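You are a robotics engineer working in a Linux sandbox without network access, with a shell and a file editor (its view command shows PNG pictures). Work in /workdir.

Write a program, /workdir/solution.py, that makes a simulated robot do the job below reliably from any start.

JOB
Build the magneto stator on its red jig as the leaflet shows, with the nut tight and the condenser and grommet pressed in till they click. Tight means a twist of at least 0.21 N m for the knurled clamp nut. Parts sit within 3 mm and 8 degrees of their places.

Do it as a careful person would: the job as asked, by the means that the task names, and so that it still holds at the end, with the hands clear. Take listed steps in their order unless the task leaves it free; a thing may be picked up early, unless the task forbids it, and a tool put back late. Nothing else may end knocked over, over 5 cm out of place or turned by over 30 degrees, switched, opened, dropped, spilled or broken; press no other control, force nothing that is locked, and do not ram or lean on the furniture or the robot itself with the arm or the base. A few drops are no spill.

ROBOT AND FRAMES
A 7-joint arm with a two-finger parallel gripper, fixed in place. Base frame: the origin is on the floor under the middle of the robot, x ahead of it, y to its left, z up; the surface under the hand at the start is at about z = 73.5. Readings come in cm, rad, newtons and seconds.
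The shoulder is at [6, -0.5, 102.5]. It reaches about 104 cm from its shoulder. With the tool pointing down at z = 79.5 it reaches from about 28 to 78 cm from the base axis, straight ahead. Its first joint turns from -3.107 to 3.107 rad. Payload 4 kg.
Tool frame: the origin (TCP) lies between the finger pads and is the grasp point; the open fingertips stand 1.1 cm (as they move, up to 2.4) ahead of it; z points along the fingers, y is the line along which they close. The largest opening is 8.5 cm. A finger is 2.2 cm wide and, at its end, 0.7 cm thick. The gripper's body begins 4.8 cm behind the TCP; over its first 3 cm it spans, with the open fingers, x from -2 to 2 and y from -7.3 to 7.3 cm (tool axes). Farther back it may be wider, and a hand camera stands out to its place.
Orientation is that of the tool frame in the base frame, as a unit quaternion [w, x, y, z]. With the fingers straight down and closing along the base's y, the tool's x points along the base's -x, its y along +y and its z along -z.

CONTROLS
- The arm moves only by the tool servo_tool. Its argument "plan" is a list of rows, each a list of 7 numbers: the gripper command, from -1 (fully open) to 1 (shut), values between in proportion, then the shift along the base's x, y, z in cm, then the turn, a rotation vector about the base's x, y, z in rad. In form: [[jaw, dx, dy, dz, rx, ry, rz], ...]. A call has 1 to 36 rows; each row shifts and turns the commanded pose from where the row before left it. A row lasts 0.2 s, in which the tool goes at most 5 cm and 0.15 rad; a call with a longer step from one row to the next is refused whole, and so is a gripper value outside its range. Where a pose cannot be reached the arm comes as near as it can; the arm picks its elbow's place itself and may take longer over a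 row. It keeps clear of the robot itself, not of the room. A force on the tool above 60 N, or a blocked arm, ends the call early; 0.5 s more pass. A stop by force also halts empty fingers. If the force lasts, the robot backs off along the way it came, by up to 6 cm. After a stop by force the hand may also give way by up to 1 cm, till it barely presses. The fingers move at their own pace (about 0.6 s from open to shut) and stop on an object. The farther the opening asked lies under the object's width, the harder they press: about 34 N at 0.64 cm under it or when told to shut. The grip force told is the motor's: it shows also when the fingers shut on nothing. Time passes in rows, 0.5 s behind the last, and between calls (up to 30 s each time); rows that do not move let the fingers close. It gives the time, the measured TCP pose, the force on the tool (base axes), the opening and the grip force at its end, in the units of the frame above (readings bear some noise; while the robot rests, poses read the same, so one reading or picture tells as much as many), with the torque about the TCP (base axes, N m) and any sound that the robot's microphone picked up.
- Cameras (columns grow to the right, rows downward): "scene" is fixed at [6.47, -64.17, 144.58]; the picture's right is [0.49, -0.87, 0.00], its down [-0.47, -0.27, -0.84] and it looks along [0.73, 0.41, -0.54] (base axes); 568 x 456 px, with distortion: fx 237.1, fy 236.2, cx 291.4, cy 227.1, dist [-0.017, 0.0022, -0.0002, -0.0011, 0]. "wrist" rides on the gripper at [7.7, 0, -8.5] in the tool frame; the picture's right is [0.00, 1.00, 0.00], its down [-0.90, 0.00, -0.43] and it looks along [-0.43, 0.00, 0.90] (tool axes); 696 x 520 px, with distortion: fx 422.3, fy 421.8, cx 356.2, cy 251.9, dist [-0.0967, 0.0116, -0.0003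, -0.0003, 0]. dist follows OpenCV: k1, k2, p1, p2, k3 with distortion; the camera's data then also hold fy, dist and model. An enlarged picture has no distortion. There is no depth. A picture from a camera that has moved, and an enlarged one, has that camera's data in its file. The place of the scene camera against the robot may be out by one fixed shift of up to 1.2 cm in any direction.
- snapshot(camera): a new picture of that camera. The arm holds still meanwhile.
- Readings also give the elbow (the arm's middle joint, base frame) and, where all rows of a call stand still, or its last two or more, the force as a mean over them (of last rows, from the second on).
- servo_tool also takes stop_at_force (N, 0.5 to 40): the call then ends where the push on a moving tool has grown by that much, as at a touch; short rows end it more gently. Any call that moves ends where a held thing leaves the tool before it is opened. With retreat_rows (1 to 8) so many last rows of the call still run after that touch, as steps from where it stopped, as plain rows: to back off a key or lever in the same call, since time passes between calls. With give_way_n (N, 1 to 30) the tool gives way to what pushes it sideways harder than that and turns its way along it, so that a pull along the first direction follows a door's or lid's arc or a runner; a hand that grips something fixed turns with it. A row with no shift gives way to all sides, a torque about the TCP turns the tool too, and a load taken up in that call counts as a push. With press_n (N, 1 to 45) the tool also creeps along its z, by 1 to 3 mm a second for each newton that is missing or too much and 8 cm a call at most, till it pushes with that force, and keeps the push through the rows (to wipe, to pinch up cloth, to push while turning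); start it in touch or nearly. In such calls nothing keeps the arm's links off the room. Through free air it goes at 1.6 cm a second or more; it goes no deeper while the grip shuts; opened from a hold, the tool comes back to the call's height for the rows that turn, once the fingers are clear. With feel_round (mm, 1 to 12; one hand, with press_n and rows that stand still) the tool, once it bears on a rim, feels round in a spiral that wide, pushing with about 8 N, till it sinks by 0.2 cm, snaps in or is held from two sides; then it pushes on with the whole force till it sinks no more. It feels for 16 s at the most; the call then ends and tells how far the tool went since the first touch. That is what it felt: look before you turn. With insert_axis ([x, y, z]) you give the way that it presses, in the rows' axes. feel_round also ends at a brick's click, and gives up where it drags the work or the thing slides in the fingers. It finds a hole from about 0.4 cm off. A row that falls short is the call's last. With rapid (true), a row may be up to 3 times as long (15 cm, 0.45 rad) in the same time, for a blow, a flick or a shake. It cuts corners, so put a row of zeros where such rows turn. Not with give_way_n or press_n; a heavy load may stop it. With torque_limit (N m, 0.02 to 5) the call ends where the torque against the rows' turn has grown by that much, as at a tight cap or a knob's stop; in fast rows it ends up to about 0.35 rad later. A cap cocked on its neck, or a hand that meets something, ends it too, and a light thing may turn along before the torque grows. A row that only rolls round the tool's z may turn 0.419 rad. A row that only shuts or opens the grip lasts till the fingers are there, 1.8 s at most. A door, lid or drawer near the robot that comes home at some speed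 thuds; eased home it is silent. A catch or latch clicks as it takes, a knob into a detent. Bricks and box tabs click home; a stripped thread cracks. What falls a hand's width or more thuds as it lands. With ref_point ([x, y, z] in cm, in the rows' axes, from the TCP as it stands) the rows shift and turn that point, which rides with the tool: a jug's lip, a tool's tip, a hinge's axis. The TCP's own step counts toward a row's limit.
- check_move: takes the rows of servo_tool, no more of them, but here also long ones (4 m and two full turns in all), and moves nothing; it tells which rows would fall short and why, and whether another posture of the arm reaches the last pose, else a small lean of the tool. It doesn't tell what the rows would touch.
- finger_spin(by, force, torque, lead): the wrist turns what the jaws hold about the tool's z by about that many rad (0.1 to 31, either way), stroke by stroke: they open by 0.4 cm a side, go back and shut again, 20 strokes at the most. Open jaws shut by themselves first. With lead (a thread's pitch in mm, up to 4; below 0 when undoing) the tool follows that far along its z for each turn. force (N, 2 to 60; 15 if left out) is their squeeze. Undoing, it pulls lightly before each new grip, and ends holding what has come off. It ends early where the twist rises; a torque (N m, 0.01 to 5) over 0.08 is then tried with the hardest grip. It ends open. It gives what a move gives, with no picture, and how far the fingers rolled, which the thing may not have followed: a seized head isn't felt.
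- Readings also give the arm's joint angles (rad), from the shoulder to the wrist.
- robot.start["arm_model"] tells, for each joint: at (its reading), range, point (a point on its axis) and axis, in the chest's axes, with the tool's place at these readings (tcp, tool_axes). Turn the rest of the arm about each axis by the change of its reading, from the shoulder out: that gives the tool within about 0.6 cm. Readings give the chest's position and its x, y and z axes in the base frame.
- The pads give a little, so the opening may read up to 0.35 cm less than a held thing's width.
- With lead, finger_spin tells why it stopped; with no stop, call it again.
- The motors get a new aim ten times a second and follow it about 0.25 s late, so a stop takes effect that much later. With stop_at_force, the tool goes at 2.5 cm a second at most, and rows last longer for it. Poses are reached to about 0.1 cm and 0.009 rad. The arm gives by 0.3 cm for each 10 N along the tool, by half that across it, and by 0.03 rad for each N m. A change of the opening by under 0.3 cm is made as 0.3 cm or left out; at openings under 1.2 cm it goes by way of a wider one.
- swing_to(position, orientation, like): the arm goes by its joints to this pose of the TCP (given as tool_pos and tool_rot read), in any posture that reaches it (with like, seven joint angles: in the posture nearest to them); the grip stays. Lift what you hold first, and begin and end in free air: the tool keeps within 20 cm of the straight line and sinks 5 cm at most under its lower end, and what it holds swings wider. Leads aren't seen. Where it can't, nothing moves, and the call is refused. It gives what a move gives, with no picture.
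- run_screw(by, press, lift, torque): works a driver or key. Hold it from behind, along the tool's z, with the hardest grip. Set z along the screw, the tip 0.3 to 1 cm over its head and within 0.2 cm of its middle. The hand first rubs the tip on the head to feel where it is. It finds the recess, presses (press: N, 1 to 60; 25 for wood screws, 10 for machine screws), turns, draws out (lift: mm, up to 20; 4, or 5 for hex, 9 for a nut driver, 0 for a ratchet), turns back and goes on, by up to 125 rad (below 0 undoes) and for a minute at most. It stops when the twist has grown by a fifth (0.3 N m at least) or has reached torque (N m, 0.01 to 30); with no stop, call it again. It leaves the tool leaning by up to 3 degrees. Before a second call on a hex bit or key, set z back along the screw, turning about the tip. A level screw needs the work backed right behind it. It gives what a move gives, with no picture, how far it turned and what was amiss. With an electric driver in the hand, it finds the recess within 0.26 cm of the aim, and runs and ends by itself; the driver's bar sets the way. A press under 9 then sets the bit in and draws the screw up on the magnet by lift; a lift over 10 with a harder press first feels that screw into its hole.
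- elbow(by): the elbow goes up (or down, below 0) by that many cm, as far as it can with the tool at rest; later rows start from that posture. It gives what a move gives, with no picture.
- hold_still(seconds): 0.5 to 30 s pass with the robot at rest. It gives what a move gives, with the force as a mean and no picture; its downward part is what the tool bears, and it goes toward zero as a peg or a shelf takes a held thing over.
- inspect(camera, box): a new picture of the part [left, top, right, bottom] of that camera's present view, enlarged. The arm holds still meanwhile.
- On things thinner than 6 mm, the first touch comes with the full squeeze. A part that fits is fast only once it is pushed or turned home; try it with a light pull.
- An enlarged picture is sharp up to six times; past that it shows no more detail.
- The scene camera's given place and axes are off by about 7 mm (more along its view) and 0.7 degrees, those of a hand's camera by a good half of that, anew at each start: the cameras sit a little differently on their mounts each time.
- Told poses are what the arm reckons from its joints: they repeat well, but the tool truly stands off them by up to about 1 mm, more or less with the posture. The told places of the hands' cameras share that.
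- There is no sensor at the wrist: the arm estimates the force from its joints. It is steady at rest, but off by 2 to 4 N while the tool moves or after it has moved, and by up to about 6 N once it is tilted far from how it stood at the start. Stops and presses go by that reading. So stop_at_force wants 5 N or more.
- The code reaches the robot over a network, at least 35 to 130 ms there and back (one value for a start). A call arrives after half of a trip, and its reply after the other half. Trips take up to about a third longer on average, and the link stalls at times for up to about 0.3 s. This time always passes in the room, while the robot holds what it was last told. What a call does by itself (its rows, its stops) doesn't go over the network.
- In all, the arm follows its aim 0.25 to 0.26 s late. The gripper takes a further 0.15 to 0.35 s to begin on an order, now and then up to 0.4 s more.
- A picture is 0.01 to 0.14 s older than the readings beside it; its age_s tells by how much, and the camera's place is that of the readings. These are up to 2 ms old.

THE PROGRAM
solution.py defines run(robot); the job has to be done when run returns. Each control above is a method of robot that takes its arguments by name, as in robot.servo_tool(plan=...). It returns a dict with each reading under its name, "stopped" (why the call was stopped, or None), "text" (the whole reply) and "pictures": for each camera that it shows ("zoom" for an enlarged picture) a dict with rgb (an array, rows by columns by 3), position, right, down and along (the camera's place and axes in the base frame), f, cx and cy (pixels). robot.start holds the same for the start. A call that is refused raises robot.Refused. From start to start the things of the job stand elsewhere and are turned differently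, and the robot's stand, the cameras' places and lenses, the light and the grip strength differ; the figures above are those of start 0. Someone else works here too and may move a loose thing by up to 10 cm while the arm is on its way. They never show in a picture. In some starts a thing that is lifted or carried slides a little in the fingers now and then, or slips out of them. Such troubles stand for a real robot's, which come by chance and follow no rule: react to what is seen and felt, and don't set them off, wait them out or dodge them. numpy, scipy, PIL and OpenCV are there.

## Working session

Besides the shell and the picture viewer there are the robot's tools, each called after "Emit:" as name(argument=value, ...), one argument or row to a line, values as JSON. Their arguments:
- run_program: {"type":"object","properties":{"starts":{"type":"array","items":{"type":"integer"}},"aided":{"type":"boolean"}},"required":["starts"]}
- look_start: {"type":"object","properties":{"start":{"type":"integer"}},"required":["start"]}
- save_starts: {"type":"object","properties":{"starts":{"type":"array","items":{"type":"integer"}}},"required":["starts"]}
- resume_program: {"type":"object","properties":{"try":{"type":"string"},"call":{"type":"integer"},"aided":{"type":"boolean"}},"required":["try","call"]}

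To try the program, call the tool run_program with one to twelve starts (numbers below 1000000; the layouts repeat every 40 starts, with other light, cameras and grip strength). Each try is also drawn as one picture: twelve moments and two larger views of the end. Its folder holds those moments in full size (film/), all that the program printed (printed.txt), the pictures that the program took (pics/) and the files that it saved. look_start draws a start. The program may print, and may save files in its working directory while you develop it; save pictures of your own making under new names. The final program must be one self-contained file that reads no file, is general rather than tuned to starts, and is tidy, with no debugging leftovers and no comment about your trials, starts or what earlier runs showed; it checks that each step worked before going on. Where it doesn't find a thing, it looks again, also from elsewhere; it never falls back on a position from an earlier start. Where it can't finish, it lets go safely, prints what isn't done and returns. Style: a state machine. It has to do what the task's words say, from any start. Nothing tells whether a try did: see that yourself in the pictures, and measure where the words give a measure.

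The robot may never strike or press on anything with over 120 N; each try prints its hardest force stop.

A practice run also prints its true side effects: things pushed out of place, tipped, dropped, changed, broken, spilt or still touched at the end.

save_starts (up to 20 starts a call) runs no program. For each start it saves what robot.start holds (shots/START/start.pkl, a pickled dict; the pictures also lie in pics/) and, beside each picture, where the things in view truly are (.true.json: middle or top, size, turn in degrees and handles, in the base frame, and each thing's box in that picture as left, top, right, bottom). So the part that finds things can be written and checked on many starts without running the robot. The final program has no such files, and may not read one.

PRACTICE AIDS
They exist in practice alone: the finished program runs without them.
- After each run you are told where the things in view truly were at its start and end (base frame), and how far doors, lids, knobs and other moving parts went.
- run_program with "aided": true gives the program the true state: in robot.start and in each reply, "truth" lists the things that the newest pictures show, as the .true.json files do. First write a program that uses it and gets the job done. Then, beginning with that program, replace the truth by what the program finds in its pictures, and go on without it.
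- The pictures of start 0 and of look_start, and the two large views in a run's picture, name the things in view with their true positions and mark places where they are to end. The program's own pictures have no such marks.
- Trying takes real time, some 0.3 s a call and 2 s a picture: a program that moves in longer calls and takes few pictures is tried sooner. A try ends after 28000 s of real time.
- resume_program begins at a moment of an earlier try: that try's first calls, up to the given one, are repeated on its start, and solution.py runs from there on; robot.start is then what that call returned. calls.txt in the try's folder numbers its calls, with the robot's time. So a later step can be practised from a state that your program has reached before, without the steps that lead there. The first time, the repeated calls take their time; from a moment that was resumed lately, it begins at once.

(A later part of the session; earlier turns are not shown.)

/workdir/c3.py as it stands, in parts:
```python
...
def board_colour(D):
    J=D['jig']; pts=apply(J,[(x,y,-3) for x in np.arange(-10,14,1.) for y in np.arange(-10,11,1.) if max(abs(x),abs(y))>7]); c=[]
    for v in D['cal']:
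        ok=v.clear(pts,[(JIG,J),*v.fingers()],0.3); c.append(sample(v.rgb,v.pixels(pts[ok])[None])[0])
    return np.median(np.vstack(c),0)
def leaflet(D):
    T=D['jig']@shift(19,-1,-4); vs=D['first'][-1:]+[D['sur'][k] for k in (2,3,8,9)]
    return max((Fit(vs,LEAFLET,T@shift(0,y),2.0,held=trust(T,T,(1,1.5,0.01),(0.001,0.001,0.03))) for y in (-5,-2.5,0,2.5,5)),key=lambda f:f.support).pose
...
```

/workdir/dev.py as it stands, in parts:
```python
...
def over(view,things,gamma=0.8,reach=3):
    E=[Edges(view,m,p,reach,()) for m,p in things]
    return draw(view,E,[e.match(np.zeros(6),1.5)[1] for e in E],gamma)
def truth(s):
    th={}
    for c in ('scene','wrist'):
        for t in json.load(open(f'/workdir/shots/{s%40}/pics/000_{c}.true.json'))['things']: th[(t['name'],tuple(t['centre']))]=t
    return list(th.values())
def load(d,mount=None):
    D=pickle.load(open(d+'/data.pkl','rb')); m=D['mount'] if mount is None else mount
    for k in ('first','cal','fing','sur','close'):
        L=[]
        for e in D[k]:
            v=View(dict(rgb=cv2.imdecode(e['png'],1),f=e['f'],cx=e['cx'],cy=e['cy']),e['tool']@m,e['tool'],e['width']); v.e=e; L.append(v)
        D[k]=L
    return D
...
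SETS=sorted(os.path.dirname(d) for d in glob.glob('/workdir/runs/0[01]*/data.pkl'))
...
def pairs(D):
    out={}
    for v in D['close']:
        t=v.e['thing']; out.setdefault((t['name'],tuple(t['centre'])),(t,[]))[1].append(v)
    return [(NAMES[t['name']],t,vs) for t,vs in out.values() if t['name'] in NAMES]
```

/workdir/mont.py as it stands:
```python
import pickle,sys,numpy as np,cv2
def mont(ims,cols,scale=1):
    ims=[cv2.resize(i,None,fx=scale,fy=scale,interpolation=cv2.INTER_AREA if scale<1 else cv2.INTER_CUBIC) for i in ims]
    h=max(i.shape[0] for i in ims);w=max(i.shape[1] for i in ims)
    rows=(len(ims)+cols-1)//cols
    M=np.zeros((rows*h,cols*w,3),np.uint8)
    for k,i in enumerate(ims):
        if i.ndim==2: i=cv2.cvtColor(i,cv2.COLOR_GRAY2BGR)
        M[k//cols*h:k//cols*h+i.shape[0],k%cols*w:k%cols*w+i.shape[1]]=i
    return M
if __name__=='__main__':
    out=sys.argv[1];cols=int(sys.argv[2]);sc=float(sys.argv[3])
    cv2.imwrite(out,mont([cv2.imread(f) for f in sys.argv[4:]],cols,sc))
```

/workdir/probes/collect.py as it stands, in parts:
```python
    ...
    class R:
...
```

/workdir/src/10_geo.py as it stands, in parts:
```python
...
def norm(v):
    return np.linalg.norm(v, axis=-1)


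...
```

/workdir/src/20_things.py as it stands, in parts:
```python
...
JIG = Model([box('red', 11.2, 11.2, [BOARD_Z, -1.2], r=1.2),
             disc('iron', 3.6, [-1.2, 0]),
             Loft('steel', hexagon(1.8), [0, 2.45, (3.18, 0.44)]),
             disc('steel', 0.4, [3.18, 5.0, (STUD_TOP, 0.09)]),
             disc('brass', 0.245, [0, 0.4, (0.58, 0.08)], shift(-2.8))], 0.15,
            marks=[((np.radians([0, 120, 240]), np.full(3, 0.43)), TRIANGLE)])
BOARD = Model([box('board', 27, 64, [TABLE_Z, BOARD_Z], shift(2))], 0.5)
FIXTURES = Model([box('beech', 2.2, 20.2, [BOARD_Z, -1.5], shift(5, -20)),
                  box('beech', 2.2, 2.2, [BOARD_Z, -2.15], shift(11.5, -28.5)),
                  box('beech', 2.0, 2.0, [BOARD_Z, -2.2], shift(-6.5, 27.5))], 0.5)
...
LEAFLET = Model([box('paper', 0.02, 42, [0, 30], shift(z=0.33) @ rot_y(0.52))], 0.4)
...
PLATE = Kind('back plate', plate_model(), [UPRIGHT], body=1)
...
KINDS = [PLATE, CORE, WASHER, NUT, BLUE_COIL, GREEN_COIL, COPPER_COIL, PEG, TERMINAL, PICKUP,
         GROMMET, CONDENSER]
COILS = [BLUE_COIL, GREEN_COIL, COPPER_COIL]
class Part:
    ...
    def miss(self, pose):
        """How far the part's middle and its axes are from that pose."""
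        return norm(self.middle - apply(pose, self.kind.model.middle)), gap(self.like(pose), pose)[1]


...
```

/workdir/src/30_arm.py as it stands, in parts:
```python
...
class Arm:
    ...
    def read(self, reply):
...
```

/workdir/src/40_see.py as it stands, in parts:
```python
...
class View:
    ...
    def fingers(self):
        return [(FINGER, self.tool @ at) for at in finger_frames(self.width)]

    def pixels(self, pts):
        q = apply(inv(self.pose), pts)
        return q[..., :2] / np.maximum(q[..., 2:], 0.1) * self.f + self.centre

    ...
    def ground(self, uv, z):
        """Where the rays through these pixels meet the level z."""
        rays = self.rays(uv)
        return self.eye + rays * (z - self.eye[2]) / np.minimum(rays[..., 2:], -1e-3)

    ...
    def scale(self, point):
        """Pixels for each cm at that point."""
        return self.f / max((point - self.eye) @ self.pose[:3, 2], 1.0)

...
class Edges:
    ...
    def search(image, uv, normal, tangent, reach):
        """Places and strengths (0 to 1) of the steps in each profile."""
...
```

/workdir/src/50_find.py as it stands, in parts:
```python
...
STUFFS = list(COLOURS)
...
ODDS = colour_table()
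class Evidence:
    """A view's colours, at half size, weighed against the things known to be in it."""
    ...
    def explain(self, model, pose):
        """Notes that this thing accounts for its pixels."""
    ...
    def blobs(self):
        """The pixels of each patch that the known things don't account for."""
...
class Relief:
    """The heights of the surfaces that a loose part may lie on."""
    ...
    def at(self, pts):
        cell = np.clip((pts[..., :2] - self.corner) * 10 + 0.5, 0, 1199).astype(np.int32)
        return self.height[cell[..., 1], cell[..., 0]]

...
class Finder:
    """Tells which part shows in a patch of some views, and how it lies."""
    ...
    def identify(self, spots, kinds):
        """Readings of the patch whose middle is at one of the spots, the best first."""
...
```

```bash
cd /workdir && cat src/50_find.py probes/collect.py dev.py c3.py
```

```text
# ---------------------------------------------------------------- finding loose parts

# A colour is (warmth, tint, light): log ratios red to blue, green to both, and brightness, each
# counted from the board's. Each stuff has a line through the colours it takes on in light and
# shade, and a spread round that line.
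COLOURS = {
    'board': ([(0, 0, 0.25), (0, 0, -0.1), (-0.02, 0, -0.45), (0, 0, -0.9)], (0.045, 0.016, 0.15)),
    'table': ([(-0.76, -0.04, 0.05), (-0.74, -0.04, -0.35), (-0.68, -0.03, -0.9)], (0.055, 0.02, 0.15)),
    'beech': ([(0.1, -0.07, 0.05), (0.2, -0.07, -0.4), (0.35, -0.06, -1.0)], (0.1, 0.03, 0.2)),
    'alu': ([(-0.46, -0.05, 0.65), (-0.46, -0.05, 0.25), (-0.35, -0.04, 0)], (0.05, 0.02, 0.15)),
    'iron': ([(-0.5, -0.06, 0.2), (-0.5, -0.06, -0.3), (-0.3, -0.04, -0.9)], (0.07, 0.02, 0.2)),
    'steel': ([(-0.45, -0.05, 0.8), (-0.45, -0.05, 0.2), (-0.38, -0.04, -0.6)], (0.12, 0.025, 0.2)),
    'white': ([(-0.42, -0.04, 0.7), (-0.38, -0.04, 0.4), (-0.32, -0.03, -0.1)], (0.09, 0.025, 0.15)),
    'black': ([(-0.45, -0.05, -0.5), (-0.42, -0.05, -1.0), (-0.35, -0.05, -1.7)], (0.16, 0.035, 0.2)),
    'red': ([(0.25, -0.3, 0), (0.45, -0.35, -0.5), (0.5, -0.35, -1.1)], (0.2, 0.08, 0.25)),
    'copper': ([(0.1, -0.11, 0.2), (0.6, -0.15, -0.4), (0.6, -0.14, -1.2)], (0.3, 0.04, 0.25)),
    'blue': ([(-1.35, -0.1, 0.1), (-1.45, -0.11, -0.3), (-1.2, -0.11, -1.1)], (0.15, 0.04, 0.2)),
    'green': ([(-0.62, 0.45, 0.1), (-0.66, 0.57, -0.3), (-0.5, 0.45, -1.1)], (0.1, 0.1, 0.2)),
    'yellow': ([(0.7, 0.32, 0.25), (0.9, 0.38, -0.1), (1.15, 0.45, -0.9)], (0.2, 0.08, 0.2)),
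    'brass': ([(-0.2, 0.1, 0.7), (0.45, 0.2, 0.3), (0.55, 0.2, -0.3), (0.7, 0.25, -1.0)], (0.25, 0.07, 0.25))}
STUFFS = list(COLOURS)
SHADES = [np.arange(-2.0, 1.9, 0.035), np.arange(-0.6, 0.9, 0.022), np.arange(-2.2, 1.1, 0.12)]


def colour_table():
    """Log odds of each stuff, against any odd colour, for each shade."""
    table = []
    for line, spread in COLOURS.values():
        knots = np.linspace(0, len(line) - 1, 10)
        bells = [np.exp(-0.5 * ((axis - np.interp(knots, range(len(line)), values)[:, None]) / s) ** 2) / s
                 for axis, values, s in zip(SHADES, np.transpose(line), spread)]
        table.append(np.log1p(np.einsum('ka,kb,kc->abc', *bells).ravel() / 4).astype(np.float16))
    return np.array(table)


ODDS = colour_table()


class Evidence:
    """A view's colours, at half size, weighed against the things known to be in it."""

    def __init__(self, view, board_colour):
        self.view = view
        rgb = cv2.GaussianBlur(view.rgb.astype(np.float32), (0, 0), 1.2)[::2, ::2]
        r, g, b = np.moveaxis(np.log(rgb + 8) - np.log(board_colour + 8), 2, 0)
        colour = np.stack([r - b, g - (r + b) / 2, (r + g + b) / 3], -1)
        colour[rgb.min(2) > 245] = COLOURS['white'][0][0]
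        at = [np.round((c - axis[0]) / (axis[1] - axis[0])).astype(int)
              for c, axis in zip(np.moveaxis(colour, 2, 0), SHADES)]
        self.shade = np.ravel_multi_index(at, [len(axis) for axis in SHADES], mode='clip').astype(np.int32)
        self.known = np.maximum(self.odds('board'), self.odds('table'))
        self.open = np.pad(np.ones(np.subtract(self.shade.shape, 2), bool), 1)
        self.taken = np.zeros_like(self.open)

    def odds(self, stuff):
        return ODDS[STUFFS.index(stuff)][self.shade].astype(np.float32)

    def outline(self, pts, grow):
        """The pixels covered by the hull of these points, grown by that many cm."""
        mask = np.zeros(self.shade.shape, np.uint8)
        hull = cv2.convexHull(np.clip(self.view.pixels(pts) * 4, -1e5, 1e5).astype(np.int32))
        cv2.fillConvexPoly(mask, hull, 1, shift=3)
        cv2.polylines(mask, [hull], True, 1, int(np.clip(grow * self.view.scale(pts.mean(0)), 1, 40)), shift=3)
        return mask > 0

    def explain(self, model, pose):
        """Notes that this thing accounts for its pixels."""
        for loft in model.lofts:
            mask = self.outline(apply(pose, loft.verts.reshape(-1, 3)), 0.2)
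            if loft.stuff not in STUFFS or model is FINGER:
                self.open &= ~mask
            elif mask.any():
                self.known[mask] = np.maximum(self.known, np.maximum(self.odds(loft.stuff), 2))[mask]
                self.taken |= mask & (model is not FIXTURES)

    def gain(self, stuffs, uv):
        """How much better than the known things the numbered stuffs account for those pixels."""
        rows, columns = self.shade.shape
        at = np.clip(uv[..., 1] / 2 + 0.5, 0, rows - 1).astype(np.int32) * columns
        at += np.clip(uv[..., 0] / 2 + 0.5, 0, columns - 1).astype(np.int32)
        odds = ODDS.ravel()[stuffs * ODDS.shape[1] + self.shade.ravel()[at]] - self.known.ravel()[at]
        return np.clip(odds, -3, 4) * self.open.ravel()[at]

    def blobs(self):
        """The pixels of each patch that the known things don't account for."""
        odd = ((self.known < 1.2) & self.open & ~self.taken).astype(np.uint8)
        size = int(0.13 * self.view.scale(self.view.ground(self.view.size / 2, self.view.eye[2] - 28))) + 1
        odd = cv2.morphologyEx(odd, cv2.MORPH_OPEN, np.ones((size, size)))
        count, label = cv2.connectedComponents(cv2.morphologyEx(odd, cv2.MORPH_CLOSE, np.ones((size, size))))
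        return [np.argwhere(label == k)[:, ::-1] * 2.0 for k in range(1, count)]


class Relief:
    """The heights of the surfaces that a loose part may lie on."""

    def __init__(self, jig, solids):
        self.corner = jig[:2, 3] - 60
        self.table = jig[2, 3] + TABLE_Z
        self.height = np.full((1200, 1200), self.table, np.float32)
        hulls = [apply(pose, loft.verts.reshape(-1, 3)) for model, pose in solids for loft in model.lofts]
        for pts in sorted(hulls, key=lambda p: p[:, 2].max()):
            hull = cv2.convexHull(((pts[:, :2] - self.corner) * 80).astype(np.int32))
            cv2.fillConvexPoly(self.height, hull, float(pts[:, 2].max()), shift=3)
        for hole in apply(jig, RACK_HOLES):
            cv2.circle(self.height, tuple(int(v) for v in (hole[:2] - self.corner) * 10 + 0.5), 4, hole[2], -1)

    def at(self, pts):
        cell = np.clip((pts[..., :2] - self.corner) * 10 + 0.5, 0, 1199).astype(np.int32)
        return self.height[cell[..., 1], cell[..., 0]]

    def level_round(self, point, radius):
        i, j = np.clip((point[:2] - self.corner) * 10, radius * 10, 1199).astype(int)
        n = int(radius * 10)
        return np.ptp(self.height[j - n:j + n, i - n:i + n]) < 0.1


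class Finder:
    """Tells which part shows in a patch of some views, and how it lies."""

    def __init__(self, evidence, relief, others):
        self.evidence, self.relief, self.others = evidence, relief, others
        self.views = [e.view for e in evidence]
        self.rng = np.random.default_rng(0)

    def colour_scores(self, model, turns, spots):
        """Sets the model down with each turn at each spot; returns its middles and their scores."""
        pts, normals, areas, lofts = model.skin
        stuffs = np.array([STUFFS.index(loft.stuff) for loft in model.lofts])[lofts]
        back = turns.transpose(0, 2, 1).astype(np.float32)
        world = (pts - model.middle).astype(np.float32) @ back
        world[..., :2] += spots[:, None]
        middles = np.c_[spots, (self.relief.at(world) - world[..., 2]).max(1)]
        world[..., 2] += middles[:, 2:]
        scores = 0
        for evidence in self.evidence:
            toward = np.einsum('kij,kj->ki', back, unit(evidence.view.eye - middles))
            shown = np.maximum(toward @ normals.T, 0) * areas
            scores = scores + (evidence.gain(stuffs, evidence.view.pixels(world)) * shown).sum(1)
        return middles, scores

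    def swarm(self, model, spots, down=None):
        """The pose that suits the colours best: lying with that axis down, or in any way."""
        count = 300 if down is not None else 900
        turns = Rotation.from_rotvec(self.rng.uniform(-PI, PI, (count, 1)) * EZ)
        if down is None:
            turns = Rotation.from_quat(self.rng.standard_normal((count, 4)))
            if model.radius > 4:
                turns = Rotation.from_rotvec(turns.as_rotvec() * (0.1, 0.1, 1.2))
        else:
            turns = turns * Rotation.from_rotvec(turn_between(down, -EZ))
        spots = spots[self.rng.integers(len(spots), size=count)]
        free = EZ if down is not None else np.array([1, 1, 1]) * min(1, 2 / model.radius)
        for size in (1, 0.7, 0.45, 0.3, 0.18, 0.1, 0):
            middles, scores = self.colour_scores(model, turns.as_matrix(), spots)
            best = np.argsort(-scores)[:int(3 + count * size / 12)]
            pick = np.r_[best, best[self.rng.integers(len(best), size=count // 2)]]
            noise = self.rng.standard_normal((len(pick), 5)) * size
            noise[:len(best)] = 0
            turns = Rotation.from_rotvec(noise[:, :3] * free * 0.4) * turns[pick]
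            spots = spots[pick] + noise[:, 3:] * (0.2 + 0.12 * model.radius)
        return frame(middles[best[0]], turns[0].as_rotvec()) @ frame(-model.middle), scores[best[0]]

    def colour_score(self, model, pose):
        """The area, in the mean of the views, times the log odds that the model gains there."""
        stuffs = np.array([STUFFS.index(loft.stuff) for loft in model.lofts])
        middle, back, total = apply(pose, model.middle), inv(pose), 0
        grid = np.mgrid[-1:1:48j, -1:1:48j].reshape(2, -1).T * model.radius * 1.15
        for evidence in self.evidence:
            view = evidence.view
            uv = view.pixels(middle) + grid * view.scale(middle)
            depth, lofts = model.cast(apply(back, view.eye), view.rays(uv) @ back[:3, :3].T)
            met = np.isfinite(depth)
            total += evidence.gain(stuffs[lofts[met]], uv[met]).sum()
        return total * (model.radius * 2.3 / 47) ** 2 / len(self.evidence)

    def polish(self, kind, pose, reach=0.35):
        """The part drawn onto the edges, with its score and the share of its edges that show."""
        model = kind.model
        fit = Fit(self.views, model, pose, reach * max(1, model.radius / 3), self.others)
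        part = Part(kind, fit.pose)
        pts = apply(fit.pose, model.skin[0])
        floating = abs((pts[:, 2] - self.relief.at(pts)).min())
        down = -fit.pose[2, :3]
        down = (np.hypot(*down[:2]), 0, down[2]) if kind.is_round else down
        askew = min(np.arccos(min(np.dot(same[:3, :3] @ axis, down), 1))
                    for axis, _ in kind.rests for same in kind.same)
        part.support = fit.support
        part.score = self.colour_score(model, fit.pose) + fit.seen * (fit.support - 0.45) / len(self.views)
        part.score -= min(askew / 0.15, 1) * (2 if self.relief.level_round(part.middle, model.radius) else 0.7)
        part.score -= min(max(floating - 0.2, 0) * 5, 2)
        return part

    def identify(self, spots, kinds):
        """Readings of the patch whose middle is at one of the spots, the best first."""
        level = self.relief.level_round(spots.mean(0), 2.5)
        guesses = [(kind, *self.swarm(kind.model, spots, down)) for kind in kinds
                   for down in [axis for axis, _ in kind.rests] + [None] * (1 if level else 2)]
        guesses.sort(key=lambda guess: -guess[2])
        parts = [self.polish(kind, pose) for kind, pose, score in guesses[:7] if score > 0.5 * guesses[0][2]]
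        if not parts:
            return []
        best = max(parts, key=lambda part: part.score)
        if best.kind in (PEG, TERMINAL, PICKUP, GROMMET, CONDENSER):
            parts.append(self.polish(best.kind, best.pose @ turned(np.eye(4), PI * EX, best.kind.body.middle)))
        return sorted(parts, key=lambda part: -part.score)

import pickle, time, os
def red_patches(view, z):
    r, g, b = np.moveaxis(cv2.GaussianBlur(view.rgb, (0, 0), 1.0).astype(np.float32) + 4, 2, 0)
    mask = (r > 1.55 * g) & (g < 1.45 * b) & (r > 1.4 * b)
    count, label = cv2.connectedComponents(cv2.morphologyEx(mask.astype(np.uint8), cv2.MORPH_CLOSE, np.ones((5, 5))))
    found = []
    for k in range(1, count):
        uv = np.argwhere(label == k)[:, ::-1]
        if len(uv) > 40:
            pts = view.ground(uv, z)
            (x, y), sides, angle = cv2.minAreaRect(pts[:, :2].astype(np.float32))
            found.append((norm(np.array(sides) - 12), frame((x, y, z + 1.2), (0, 0, np.radians(angle)))))
    return sorted(found, key=lambda f: f[0])

def run(robot):
    t0=time.time(); print('start',t0,os.cpu_count(),os.getcwd())
    arm = Arm(robot); eyes = Eyes(arm); D=dict(cal=[],fing=[],sur=[],close=[],first=[]); TR={}
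    raw=robot.inspect
    def insp(**k):
        r=raw(**k); insp.truth=r.get('truth'); return r
    class R:
        start=robot.start
        inspect=staticmethod(insp); servo_tool=staticmethod(robot.servo_tool)
    arm.robot=R
    def keep(key,v,**k):
        tr=insp.truth
        D[key].append(dict(png=cv2.imencode('.png',v.rgb)[1],f=v.f,cx=v.centre[0],cy=v.centre[1],tool=v.tool,width=v.width,pose=arm.pose,q=arm.joints,truth=tr,**k))
        if tr:
            for t in (tr['things'] if isinstance(tr,dict) and 'things' in tr else tr if isinstance(tr,list) else sum([x if isinstance(x,list) else x.get('things',[]) for x in tr.values()],[])):
                TR[(t['name'],tuple(np.round(t['centre'])))]=t
        return v
    bearing=lambda p:np.arctan2(*(p-arm.shoulder)[1::-1])
    jig=None
    for k in (0,-0.6,0.6):
        p=arm.shoulder+apply(rot_z(k),(55,0,0)); p[2]=74
        arm.move(eyes.viewpoint(p,k+0.2,46,0.3))
        v=keep('first',eyes.snap()); c=red_patches(v,76.3); print([(round(a,1),b[:2,3].round(1)) for a,b in c[:3]])
        if c and c[0][0]<3: jig=c[0][1]; break
    p=jig[:3,3]; a=bearing(p); views=[]
    for yaw,slant,side in ((0.2,0.15,-6),(0.2,0.6,6),(1.7,0.45,0),(3.3,0.15,6),(3.3,0.4,-6)):
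        arm.move(eyes.viewpoint(p,a+yaw,25,slant)@shift(0,side))
        views.append(keep('cal',eyes.snap(p,7.5)))
    fits=[Fit(views,JIG,jig@rot_z(k*PI/2),1.5,held=trust(jig,jig,1,(0.01,0.01,0.2))) for k in range(4)]
    white=[sum(sample(v.log,v.pixels(apply(f.pose@TRIANGLE,[[[0,0,0]]])))[0,0,1] for v in views) for f in fits]
    jig=fits[np.argmax(white)].pose; print('white',np.round(white,1),[round(f.support,2) for f in fits])
    fv=[]
    q=apply(jig,(-16,0,-4))
    for w in (5.0,2.0):
        arm.set_jaw(w); arm.move(eyes.viewpoint(q,a+1.7,30,0.1)) if w==5 else arm.grip(w)
        fv.append(keep('fing',eyes.snap(apply(arm.pose,(0,0,0.5)),3.0)))
    arm.set_jaw(OPEN)
    jig=eyes.calibrate(views,fv,jig); print('jig',jig[:3,3].round(3),turn_of(jig).round(4),'mount',step_between(CAMERA,eyes.mount).round(4),'bias',eyes.bias.round(3))
    D.update(jig=jig,mount=eyes.mount,bias=eyes.bias)
    for j,y in enumerate((27,9,-9,-27)):
        for x in (-15,1,17)[::1 if j%2==0 else -1]:
            p=apply(jig,(x,y,-3)); yaw=np.arctan2(jig[1,0],jig[0,0])+PI/2
            for slant,yaw in ((0.25,bearing(p)+0.2),(0.5,bearing(p)+0.2)):
                T=eyes.viewpoint(p,yaw,34,slant)
                if arm.reaches(T): break
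            arm.move(T); keep('sur',eyes.snap(p,11.5),p=p)
    print('survey done',time.time()-t0,len(TR))
    todo=[t for t in TR.values() if np.hypot(*(np.array(t['centre'])-jig[:3,3])[:2])<50]
    for roll in (0.3,1.5):
        left=list(todo)
        while left:
            t=min(left,key=lambda t:norm(np.array(t['centre'])-arm.pose[:3,3])); left.remove(t); p=np.array(t['centre'])
            for slant,r in ((0.5,roll),(0.7,roll),(0.75,0.3 if roll<1 else 0.8),(0.85,0.2 if roll<1 else 0.6)):
                T=eyes.viewpoint(p,bearing(p)+r,22/np.cos(slant),slant)
                if arm.reaches(T): break
            else: print('no view',t); continue
            if not arm.move(T): print('stop',arm.stopped)
            keep('close',eyes.snap(p+np.random.randn(3)*0.3,max(t['size'])/2+2.3),thing=t)
    D['things']=todo
    pickle.dump(D,open('data.pkl','wb')); print('end',time.time(),time.time()-t0,len(todo))
import glob,json,os,sys,pickle
_g=globals()
for _f in sorted(glob.glob('/workdir/src/*.py')):
    exec(compile(open(_f).read(),_f,'exec'),_g)
from mont import mont
def loadpic(f):
    d=json.load(open(f[:-4]+'.json')); d['rgb']=cv2.imread(f)[...,::-1].copy(); return d
np.set_printoptions(suppress=True,precision=3,linewidth=160)
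def draw(view,edges=(),scores=(),gamma=0.8):
    im=(255*(view.rgb[...,::-1]/255.)**gamma).astype(np.uint8).copy()
    for e,sc in zip(edges,scores):
        for (u,w),s in zip(e.uv,sc): cv2.circle(im,(int(u*8),int(w*8)),8,(0,255,0) if s>.15 else (0,0,255),-1,cv2.LINE_AA,3)
    return im
def over(view,things,gamma=0.8,reach=3):
    E=[Edges(view,m,p,reach,()) for m,p in things]
    return draw(view,E,[e.match(np.zeros(6),1.5)[1] for e in E],gamma)
def truth(s):
    th={}
    for c in ('scene','wrist'):
        for t in json.load(open(f'/workdir/shots/{s%40}/pics/000_{c}.true.json'))['things']: th[(t['name'],tuple(t['centre']))]=t
    return list(th.values())
def load(d,mount=None):
    D=pickle.load(open(d+'/data.pkl','rb')); m=D['mount'] if mount is None else mount
    for k in ('first','cal','fing','sur','close'):
        L=[]
        for e in D[k]:
            v=View(dict(rgb=cv2.imdecode(e['png'],1),f=e['f'],cx=e['cx'],cy=e['cy']),e['tool']@m,e['tool'],e['width']); v.e=e; L.append(v)
        D[k]=L
    return D
def pfit(make,P,items,free,reaches=(0.4,0.25,0.15,0.1,0.06,0.04,0.03),psig=0.3):
    """items: dicts views,T,held (6 sigmas),others"""
    P0=dict(P)
    for reach in reaches:
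        M=make(P); dM=[]
        for k in free:
            for e in (1e-5,-1e-5):
                M2=make({**P,k:P[k]+e})
                if len(M2.pts)==len(M.pts): break
            dM.append((M2.pts-M.pts)/e)
        nf=len(free); n=nf+6*len(items); S=[]
        H0=np.diag(np.r_[[psig]*nf,np.concatenate([it['held'] for it in items])]**-2.0)
        for j,it in enumerate(items):
            for v in it['views']:
                px=max(3,reach*v.scale(apply(it['T'],M.middle)*0+v.ground(v.size/2,it['T'][2,3])))
                E=Edges(v,M,it['T'],px,[*v.fingers(),*it.get('others',())])
                if not len(E.uv): continue
                E.jacobian=np.c_[np.array([(E.jacobian[:,:3]*d[E.idx]).sum(1) for d in dM]).T.reshape(len(E.uv),nf),E.jacobian]
                ch=np.zeros((nf+6,n)); ch[:nf,:nf]=np.eye(nf); ch[nf:,nf+6*j:nf+6*j+6]=np.eye(6); S.append((E,px,ch))
        home=np.zeros(n); home[:nf]=[(P0[k]-P[k])/psig**2 for k in free]
        x=best_step(S,H0,home,False)
        for j,k in enumerate(free): P[k]+=x[j]
        for j,it in enumerate(items): it['T']=stepped(it['T'],x[nf+6*j:nf+6*j+6])
    sc=np.concatenate([E.match(ch@x,1.5)[1] for E,_,ch in S])
    print('support',(sc>.15).mean().round(2),{k:round(float(P[k]),3) for k in free})
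    return P
SETS=sorted(os.path.dirname(d) for d in glob.glob('/workdir/runs/0[01]*/data.pkl'))
NAMES={'stator back plate':'plate','six pole core':'core','thick clamp washer':'washer','knurled clamp nut':'nut','copper lighting coil':'copper coil','green charge coil':'green coil','blue battery coil':'blue coil','white locking peg':'peg','yellow terminal block':'terminal block','black pulse pickup':'pickup','black cable grommet':'grommet','silver condenser':'condenser'}
def pairs(D):
    out={}
    for v in D['close']:
        t=v.e['thing']; out.setdefault((t['name'],tuple(t['centre'])),(t,[]))[1].append(v)
    return [(NAMES[t['name']],t,vs) for t,vs in out.values() if t['name'] in NAMES]
from dev import *
import time
def board_colour(D):
    J=D['jig']; pts=apply(J,[(x,y,-3) for x in np.arange(-10,14,1.) for y in np.arange(-10,11,1.) if max(abs(x),abs(y))>7]); c=[]
    for v in D['cal']:
        ok=v.clear(pts,[(JIG,J),*v.fingers()],0.3); c.append(sample(v.rgb,v.pixels(pts[ok])[None])[0])
    return np.median(np.vstack(c),0)
def leaflet(D):
    T=D['jig']@shift(19,-1,-4); vs=D['first'][-1:]+[D['sur'][k] for k in (2,3,8,9)]
    return max((Fit(vs,LEAFLET,T@shift(0,y),2.0,held=trust(T,T,(1,1.5,0.01),(0.001,0.001,0.03))) for y in (-5,-2.5,0,2.5,5)),key=lambda f:f.support).pose
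if __name__=='__main__':
  ims=[]
  for d in (SETS[1],SETS[11]):
    D=load(d); ref=board_colour(D); J=D['jig']; L=leaflet(D); print(ref)
    for v in [D['sur'][k] for k in (0,1,4,6,7,8,9,10)]:
        e=Evidence(v,ref)
        for m,p in [(JIG,J),(FIXTURES,J),(LEAFLET,L),*v.fingers()]: e.explain(m,p)
        im=v.rgb[::2,::2,::-1].copy(); im[~e.open]//=3; m=np.zeros(im.shape[:2],np.uint8)
        for b in e.blobs(): m[(b[:,1]/2).astype(int),(b[:,0]/2).astype(int)]=1
        cv2.drawContours(im,cv2.findContours(m,cv2.RETR_LIST,1)[0],-1,(255,0,255),1); ims.append(im)
  cv2.imwrite('v/a.png',mont(ims,4,1.3))
```

View /workdir/start0/pics/000_wrist.png

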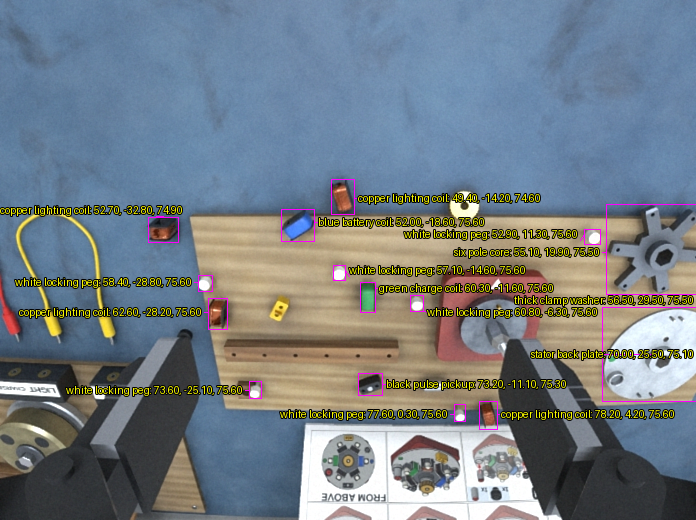

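```bash
cd /workdir && ls -t v | head -40; ls runs; python3 -c "
from dev import *
for t in truth(0): print(t)
"
```

```text
a.png
b.png
c.png
d.png
002_start1
004_start0
005_start0
006_start0
007_start0
008_start0
009_start1
009_start33
009_start5
010_start42
010_start44
010_start52
010_start54
010_start56
010_start58
010_start61
010_start67
010_start70
010_start75
010_start78
010_start79
{'name': 'stator back plate', 'centre': [70.0, 25.5, 75.1], 'size': [14.4, 14.4, 1.2], 'yaw': -90.0, 'tilt': 0, 'foot_top_z': [74.5, 75.7], 'box': [602, 307, 713, 401]}
{'name': 'six pole core', 'centre': [55.1, 19.9, 75.5], 'size': [11.0, 10.1, 2.0], 'yaw': 85.0, 'tilt': 0, 'foot_top_z': [74.5, 76.5], 'box': [606, 204, 702, 294]}
{'name': 'thick clamp washer', 'centre': [56.5, 29.5, 75.5], 'size': [2.8, 2.8, 0.4], 'yaw': -90.0, 'tilt': 0, 'foot_top_z': [75.3, 75.7], 'box': [718, 253, 732, 276]}
{'name': 'green charge coil', 'centre': [60.3, -11.6, 75.6], 'size': [1.5, 2.8, 2.2], 'yaw': -90.0, 'tilt': 0, 'foot_top_z': [74.5, 76.7], 'box': [360, 282, 375, 312]}
{'name': 'white locking peg', 'centre': [57.1, -14.6, 75.6], 'size': [1.2, 1.2, 2.2], 'yaw': -150.0, 'tilt': 0, 'foot_top_z': [74.5, 76.7], 'box': [333, 265, 345, 280]}
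{'name': 'copper lighting coil', 'centre': [49.4, -14.2, 74.6], 'size': [1.5, 2.8, 2.2], 'yaw': 106.0, 'tilt': 0, 'foot_top_z': [73.5, 75.7], 'box': [331, 179, 354, 214]}
{'name': 'white locking peg', 'centre': [52.9, 11.3, 75.6], 'size': [1.2, 1.2, 2.2], 'yaw': -145.0, 'tilt': 0, 'foot_top_z': [74.5, 76.7], 'box': [584, 229, 600, 244]}
{'name': 'copper lighting coil', 'centre': [52.7, -32.8, 74.9], 'size': [1.5, 2.8, 2.2], 'yaw': 176.0, 'tilt': 90, 'foot_top_z': [73.5, 76.3], 'box': [148, 217, 178, 242]}
{'name': 'white locking peg', 'centre': [60.8, -6.3, 75.6], 'size': [1.2, 1.2, 2.2], 'yaw': 53.0, 'tilt': 0, 'foot_top_z': [74.5, 76.7], 'box': [410, 295, 423, 311]}
{'name': 'blue battery coil', 'centre': [52.0, -18.6, 75.6], 'size': [1.5, 2.8, 2.2], 'yaw': 33.0, 'tilt': 0, 'foot_top_z': [74.5, 76.7], 'box': [281, 209, 314, 241]}
{'name': 'white locking peg', 'centre': [77.6, 0.3, 75.6], 'size': [1.2, 1.2, 2.2], 'yaw': 168.0, 'tilt': 0, 'foot_top_z': [74.5, 76.7], 'box': [454, 404, 465, 421]}
{'name': 'copper lighting coil', 'centre': [78.2, 4.2, 75.6], 'size': [1.5, 2.8, 2.2], 'yaw': -74.0, 'tilt': 0, 'foot_top_z': [74.5, 76.7], 'box': [479, 401, 497, 429]}
{'name': 'white locking peg', 'centre': [73.6, -25.1, 75.6], 'size': [1.2, 1.2, 2.2], 'yaw': 35.0, 'tilt': 0, 'foot_top_z': [74.5, 76.7], 'box': [249, 381, 261, 398]}
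{'name': 'copper lighting coil', 'centre': [62.6, -28.2, 75.6], 'size': [1.5, 2.8, 2.2], 'yaw': 83.0, 'tilt': 0, 'foot_top_z': [74.5, 76.7], 'box': [208, 298, 227, 329]}
{'name': 'white locking peg', 'centre': [58.4, -28.8, 75.6], 'size': [1.2, 1.2, 2.2], 'yaw': -10.0, 'tilt': 0, 'foot_top_z': [74.5, 76.7], 'box': [198, 275, 212, 291]}
{'name': 'black pulse pickup', 'centre': [73.2, -11.1, 75.3], 'size': [2.8, 1.3, 1.5], 'yaw': -65.0, 'tilt': 0, 'foot_top_z': [74.5, 76.0], 'box': [358, 373, 382, 395]}
```

```bash
cd /workdir && python3 - <<'E'
import re
s=open('src/50_find.py').read()
s=s.replace("""            elif mask.any():
                self.known[mask] = np.maximum(self.known, np.maximum(self.odds(loft.stuff), 2))[mask]
                self.taken |= mask & (model is not FIXTURES)
""","""            elif mask.any():
                floor = 0 if model is FIXTURES else 2
                self.known[mask] = np.maximum(self.known, np.maximum(self.odds(loft.stuff), floor))[mask]
""")
s=s.replace("""        self.taken = np.zeros_like(self.open)
""","")
s=s.replace(" & self.open & ~self.taken)"," & self.open)")
s+='''
    def suspects(self, evidence, blob, area):
        """The kinds whose colours and size would suit a good part of the patch."""
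        shades = evidence.shade[(blob[:, 1] // 2).astype(int), (blob[:, 0] // 2).astype(int)]
        odds = ODDS[:, shades]
        likely = (odds > 1.5) & (odds > odds.max(0) - 2.5)
        suits = [likely[[STUFFS.index(loft.stuff) for loft in kind.model.lofts if loft.radius > 0.5 * kind.body.radius
                         and (loft.stuff != 'black' or kind not in COILS)]].any(0).mean() for kind in KINDS]
        return [kind for kind, share in zip(KINDS, suits) if share > 0.08 and share * area > 0.15 * kind.model.radius ** 2]

    def next_part(self, evidence, blob):
        """Readings of the part that shows in this patch of one view."""
        view = evidence.view
        uv = blob[self.rng.integers(len(blob), size=200)]
        uv += (blob.mean(0) - uv) * self.rng.random((200, 1))
        spots = view.ground(uv, self.relief.table + 1.5)
        spots = view.ground(uv, self.relief.at(spots)[:, None] + self.rng.uniform(0.3, 1.4, (200, 1)))
        area = len(blob) * (2 / view.scale(spots.mean(0))) ** 2
        return self.identify(spots[:, :2], self.suspects(evidence, blob, area))
'''
open('src/50_find.py','w').write(s)
E
cat > c4.py <<'E'
from dev import *
from c3 import board_colour,leaflet
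import time
KN={k.name:k for k in KINDS}; KN['plate']=PLATE
def tilt_deg(p):
    z=p.pose[2,2]; t=np.degrees(np.arccos(np.clip(z,-1,1)))
    return t
out=[]
for si in map(int,sys.argv[1:]):
    D=load(SETS[si]); ref=board_colour(D); J=D['jig']; L=leaflet(D)
    fixed=[(JIG,J),(FIXTURES,J),(LEAFLET,L)]
    relief=Relief(J,[(JIG,J),(BOARD,J),(FIXTURES,J)])
    for name,t,vs in pairs(D):
        t0=time.time()
        ev=[Evidence(v,ref) for v in vs]
        for e in ev:
            for m,p in fixed+e.view.fingers(): e.explain(m,p)
        F=Finder(ev,relief,fixed)
        uv=vs[0].pixels(np.array(t['centre'])); bl=ev[0].blobs()
        if not bl: print(si,name,'NO BLOB'); continue
        b=min(bl,key=lambda b:norm(b-uv).min())
        t1=time.time(); R=F.next_part(ev[0],b)
        if not R: print(si,name,'NONE'); continue
        p=R[0]; err=p.middle-np.array(t['centre'])
        alt=[q for q in R[1:] if q.kind is not p.kind or q.miss(p.pose)[0]>0.25 or q.miss(p.pose)[1]>0.25]
        print(si,f"{name:14s}{'' if p.kind is KN[name] else p.kind.name+' WRONG'} e={err.round(2)} tilt {tilt_deg(p):.0f}/{t['tilt']} sup {p.support:.2f} sc {p.score:.1f}",f"alt {alt[0].kind.name} {alt[0].score:.1f}" if alt else '',f"t {t1-t0:.2f} {time.time()-t1:.2f}")
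        out.append(over(vs[0],[p.solid]))
cv2.imwrite('v/a.png',mont(out[:40],7,0.38))
E
python3 c4.py 0
```

```text
0 copper coil    e=[ 0.    0.09 -0.23] tilt 0/0 sup 0.90 sc 29.6 alt copper coil 15.4 t 0.03 1.81
0 peg            e=[-0.04  0.14 -0.01] tilt 0/0 sup 0.63 sc 7.5 alt peg 3.2 t 0.02 0.71
0 blue coil      e=[-0.04  0.01 -0.11] tilt 1/0 sup 0.94 sc 30.8 alt blue coil 17.9 t 0.03 1.15
0 copper coil    e=[-0.02 -0.   -0.01] tilt 0/0 sup 0.93 sc 28.0 alt copper coil 17.9 t 0.03 1.08
0 terminal block e=[-0.04 -0.02 -0.09] tilt 0/0 sup 1.00 sc 23.9 alt terminal block 18.9 t 0.03 0.68
0 peg            e=[-0.08  0.   -0.04] tilt 0/0 sup 0.61 sc 7.1 alt peg 3.2 t 0.03 0.91
0 copper coil    e=[-0.1  -0.02 -0.04] tilt 0/0 sup 0.89 sc 32.3 alt copper coil 18.6 t 0.03 1.14
0 peg            e=[-0.03  0.03  0.04] tilt 1/0 sup 0.70 sc 8.5 alt peg 6.1 t 0.03 0.98
0 peg            e=[-0.09 -0.   -0.02] tilt 0/0 sup 0.97 sc 11.0 alt peg 4.9 t 0.03 0.89
0 nut            e=[-0.07  0.08 -0.26] tilt 2/0 sup 0.74 sc 27.7 alt nut 14.2 t 0.03 1.09
0 peg            e=[-0.07  0.04 -0.03] tilt 0/0 sup 0.94 sc 11.1 alt peg 5.3 t 0.02 0.62
0 peg            e=[-0.04  0.03 -0.08] tilt 0/0 sup 0.95 sc 10.9 alt peg 5.1 t 0.03 1.09
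0 core           e=[-0.05  0.05 -0.14] tilt 10/10 sup 0.91 sc 216.9  t 0.03 2.29
0 washer         e=[-0.07  0.02 -0.1 ] tilt 1/0 sup 0.84 sc 24.5 alt condenser 7.4 t 0.03 1.04
0 plate          e=[-0.    0.02 -0.18] tilt 0/0 sup 0.81 sc 599.4 alt back plate 569.4 t 0.03 0.98
0 pickup         e=[-0.02 -0.03 -0.06] tilt 1/0 sup 0.72 sc 19.5 alt pickup 18.5 t 0.03 1.40
0 copper coil    e=[-0.04  0.06 -0.22] tilt 1/0 sup 0.92 sc 27.1 alt copper coil 16.9 t 0.02 1.07
0 green coil     e=[-0.04  0.01 -0.14] tilt 91/90 sup 0.94 sc 36.6 alt pickup 15.6 t 0.02 1.70
```

```bash
cd /workdir && (python3 c4.py 1 2 3 4 5 6 7 > o1.txt & python3 c4.py 8 9 10 11 12 13 > o2.txt; wait); cat > flt.py <<'E'
import re,sys
n=0
for l in open('o1.txt').readlines()+open('o2.txt').readlines():
    n+=1
    m=re.search(r'e=\[(.*?)\] tilt (\d+)/(\d+) sup (\S+) sc (\S+)(?: alt (.*?) (\S+))? +t ',l)
    if not m or 'WRONG' in l: print(l,end=''); continue
    e=[float(x) for x in m[1].split()]; a,b=int(m[2]),int(m[3])
    dt=min(abs(a-b),abs(180-a-b)) if any(k in l for k in ('coil','nut','washer')) else abs(a-b)
    if max(abs(e[0]),abs(e[1]))>.22 or abs(e[2])>.33 or dt>5 or float(m[4])<.6 or (m[7] and float(m[5])-float(m[7])<1.5): print(l,end='')
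print(n)
E
python3 flt.py
```

```text
4 pickup         e=[-0.06  0.07 -0.03] tilt 90/90 sup 0.93 sc 24.8 alt pickup 24.3 t 0.03 1.98
7 copper coil   pickup WRONG e=[ 0.09  0.4  -0.41] tilt 81/90 sup 0.66 sc 15.0 alt pickup 14.8 t 0.03 1.10
7 pickup        washer WRONG e=[-0.14  0.1   0.43] tilt 35/0 sup 0.43 sc 7.3 alt washer 3.1 t 0.03 0.86
8 pickup        washer WRONG e=[ 0.   -0.18  0.44] tilt 54/0 sup 0.36 sc 5.8 alt washer -1.2 t 0.05 0.62
9 peg           copper coil WRONG e=[ 3.75 -1.88 -1.01] tilt 2/0 sup 0.85 sc 24.7 alt copper coil 22.2 t 0.05 2.16
10 pickup         e=[ 0.02  0.03 -0.18] tilt 1/0 sup 0.67 sc 23.9 alt pickup 23.3 t 0.04 2.33
10 copper coil    e=[ 0.3  -0.02 -0.45] tilt 90/90 sup 0.72 sc 29.2 alt copper coil 28.0 t 0.03 2.23
11 green coil     e=[-0.09 -0.24  0.04] tilt 1/0 sup 0.84 sc 27.2 alt green coil 18.2 t 0.04 1.25
11 washer         e=[-0.05  0.05 -0.37] tilt 0/0 sup 0.72 sc 17.6 alt condenser 7.2 t 0.03 1.34
11 peg            e=[-0.12 -0.17 -0.11] tilt 1/0 sup 0.67 sc 7.8 alt peg 7.6 t 0.06 1.18
12 copper coil    e=[ 0.01  0.02 -0.34] tilt 1/0 sup 0.89 sc 26.4 alt copper coil 13.7 t 0.03 1.04
12 peg           blue coil WRONG e=[ 2.2   0.18 -0.46] tilt 90/0 sup 0.88 sc 34.6 alt pickup 17.9 t 0.03 3.01
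13 pickup         e=[-0.09 -0.02  0.01] tilt 90/90 sup 0.93 sc 24.1 alt pickup 22.8 t 0.05 2.05
213
```

```bash
cd /workdir && cat > c5.py <<'E'
from dev import *
from c3 import board_colour,leaflet
KN={k.name:k for k in KINDS}; KN['plate']=PLATE
want={7:['pickup','copper coil'],8:['pickup'],9:['peg'],12:['peg'],11:['peg'],10:['copper coil']}
out=[]
for si in want:
    D=load(SETS[si]); ref=board_colour(D); J=D['jig']; L=leaflet(D); print(si,SETS[si],ref)
    fixed=[(JIG,J),(FIXTURES,J),(LEAFLET,L)]
    relief=Relief(J,[(JIG,J),(BOARD,J),(FIXTURES,J)])
    for name,t,vs in pairs(D):
        if name not in want[si]: continue
        ev=[Evidence(v,ref) for v in vs]
        for e in ev:
            for m,p in fixed+e.view.fingers(): e.explain(m,p)
        F=Finder(ev,relief,fixed)
        uv=vs[0].pixels(np.array(t['centre'])); bl=ev[0].blobs()
        b=min(bl,key=lambda b:norm(b-uv).min())
        R=F.next_part(ev[0],b); p=R[0]; err=p.middle-np.array(t['centre'])
        if p.kind is KN[name] and norm(err)<.5 and (len(R)<2 or R[0].score-R[1].score>.5 or R[1].miss(p.pose)[1]<.2): continue
        print(name,t['centre'],t['tilt'],[(q.kind.name,round(q.score,1)) for q in R])
        for e in ev:
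            im=over(e.view,[p.solid]); m=np.zeros(e.shade.shape,np.uint8)
            for b in e.blobs(): m[(b[:,1]/2).astype(int),(b[:,0]/2).astype(int)]=1
            cv2.drawContours(im,[c*2 for c in cv2.findContours(m,cv2.RETR_LIST,1)[0]],-1,(255,0,255),1); out.append(im)
cv2.imwrite('v/a.png',mont(out[:16],4,0.55))
E
python3 c5.py
```

```text
7 /workdir/runs/010_start58 [149. 115.  80.]
copper coil [49.4, -1.5, 74.3] 90 [('pickup', np.float64(15.0)), ('pickup', np.float64(14.8)), ('pickup', np.float64(14.5)), ('pickup', np.float64(14.0)), ('pickup', np.float64(11.5)), ('pickup', np.float64(11.4)), ('pickup', np.float64(10.6)), ('grommet', np.float64(5.5))]
pickup [77.6, 13.7, 75.3] 0 [('washer', np.float64(7.3)), ('washer', np.float64(6.3)), ('washer', np.float64(3.1))]
8 /workdir/runs/010_start61 [125. 108.  84.]
pickup [73.4, 11.2, 75.3] 0 [('washer', np.float64(5.8)), ('washer', np.float64(5.7)), ('washer', np.float64(-1.2))]
9 /workdir/runs/010_start67 [141. 125. 100.]
peg [56.5, -54.2, 75.6] 0 [('copper coil', np.float64(24.7)), ('copper coil', np.float64(22.2)), ('copper coil', np.float64(19.6)), ('copper coil', np.float64(19.0)), ('pickup', np.float64(8.9))]
12 /workdir/runs/010_start78 [161. 135. 105.]
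peg [66.3, -31.8, 74.6] 0 [('blue coil', np.float64(34.6)), ('blue coil', np.float64(34.4)), ('blue coil', np.float64(34.4)), ('pickup', np.float64(17.9)), ('pickup', np.float64(17.8)), ('pickup', np.float64(17.8)), ('pickup', np.float64(13.2))]
11 /workdir/runs/010_start75 [134.  125.  104.5]
10 /workdir/runs/010_start70 [181. 149. 111.]
copper coil [75.5, -31.9, 74.3] 90 [('copper coil', np.float64(29.2)), ('copper coil', np.float64(29.0)), ('copper coil', np.float64(28.0)), ('pickup', np.float64(13.5)), ('pickup', np.float64(12.4)), ('pickup', np.float64(12.3)), ('pickup', np.float64(12.2))]
```

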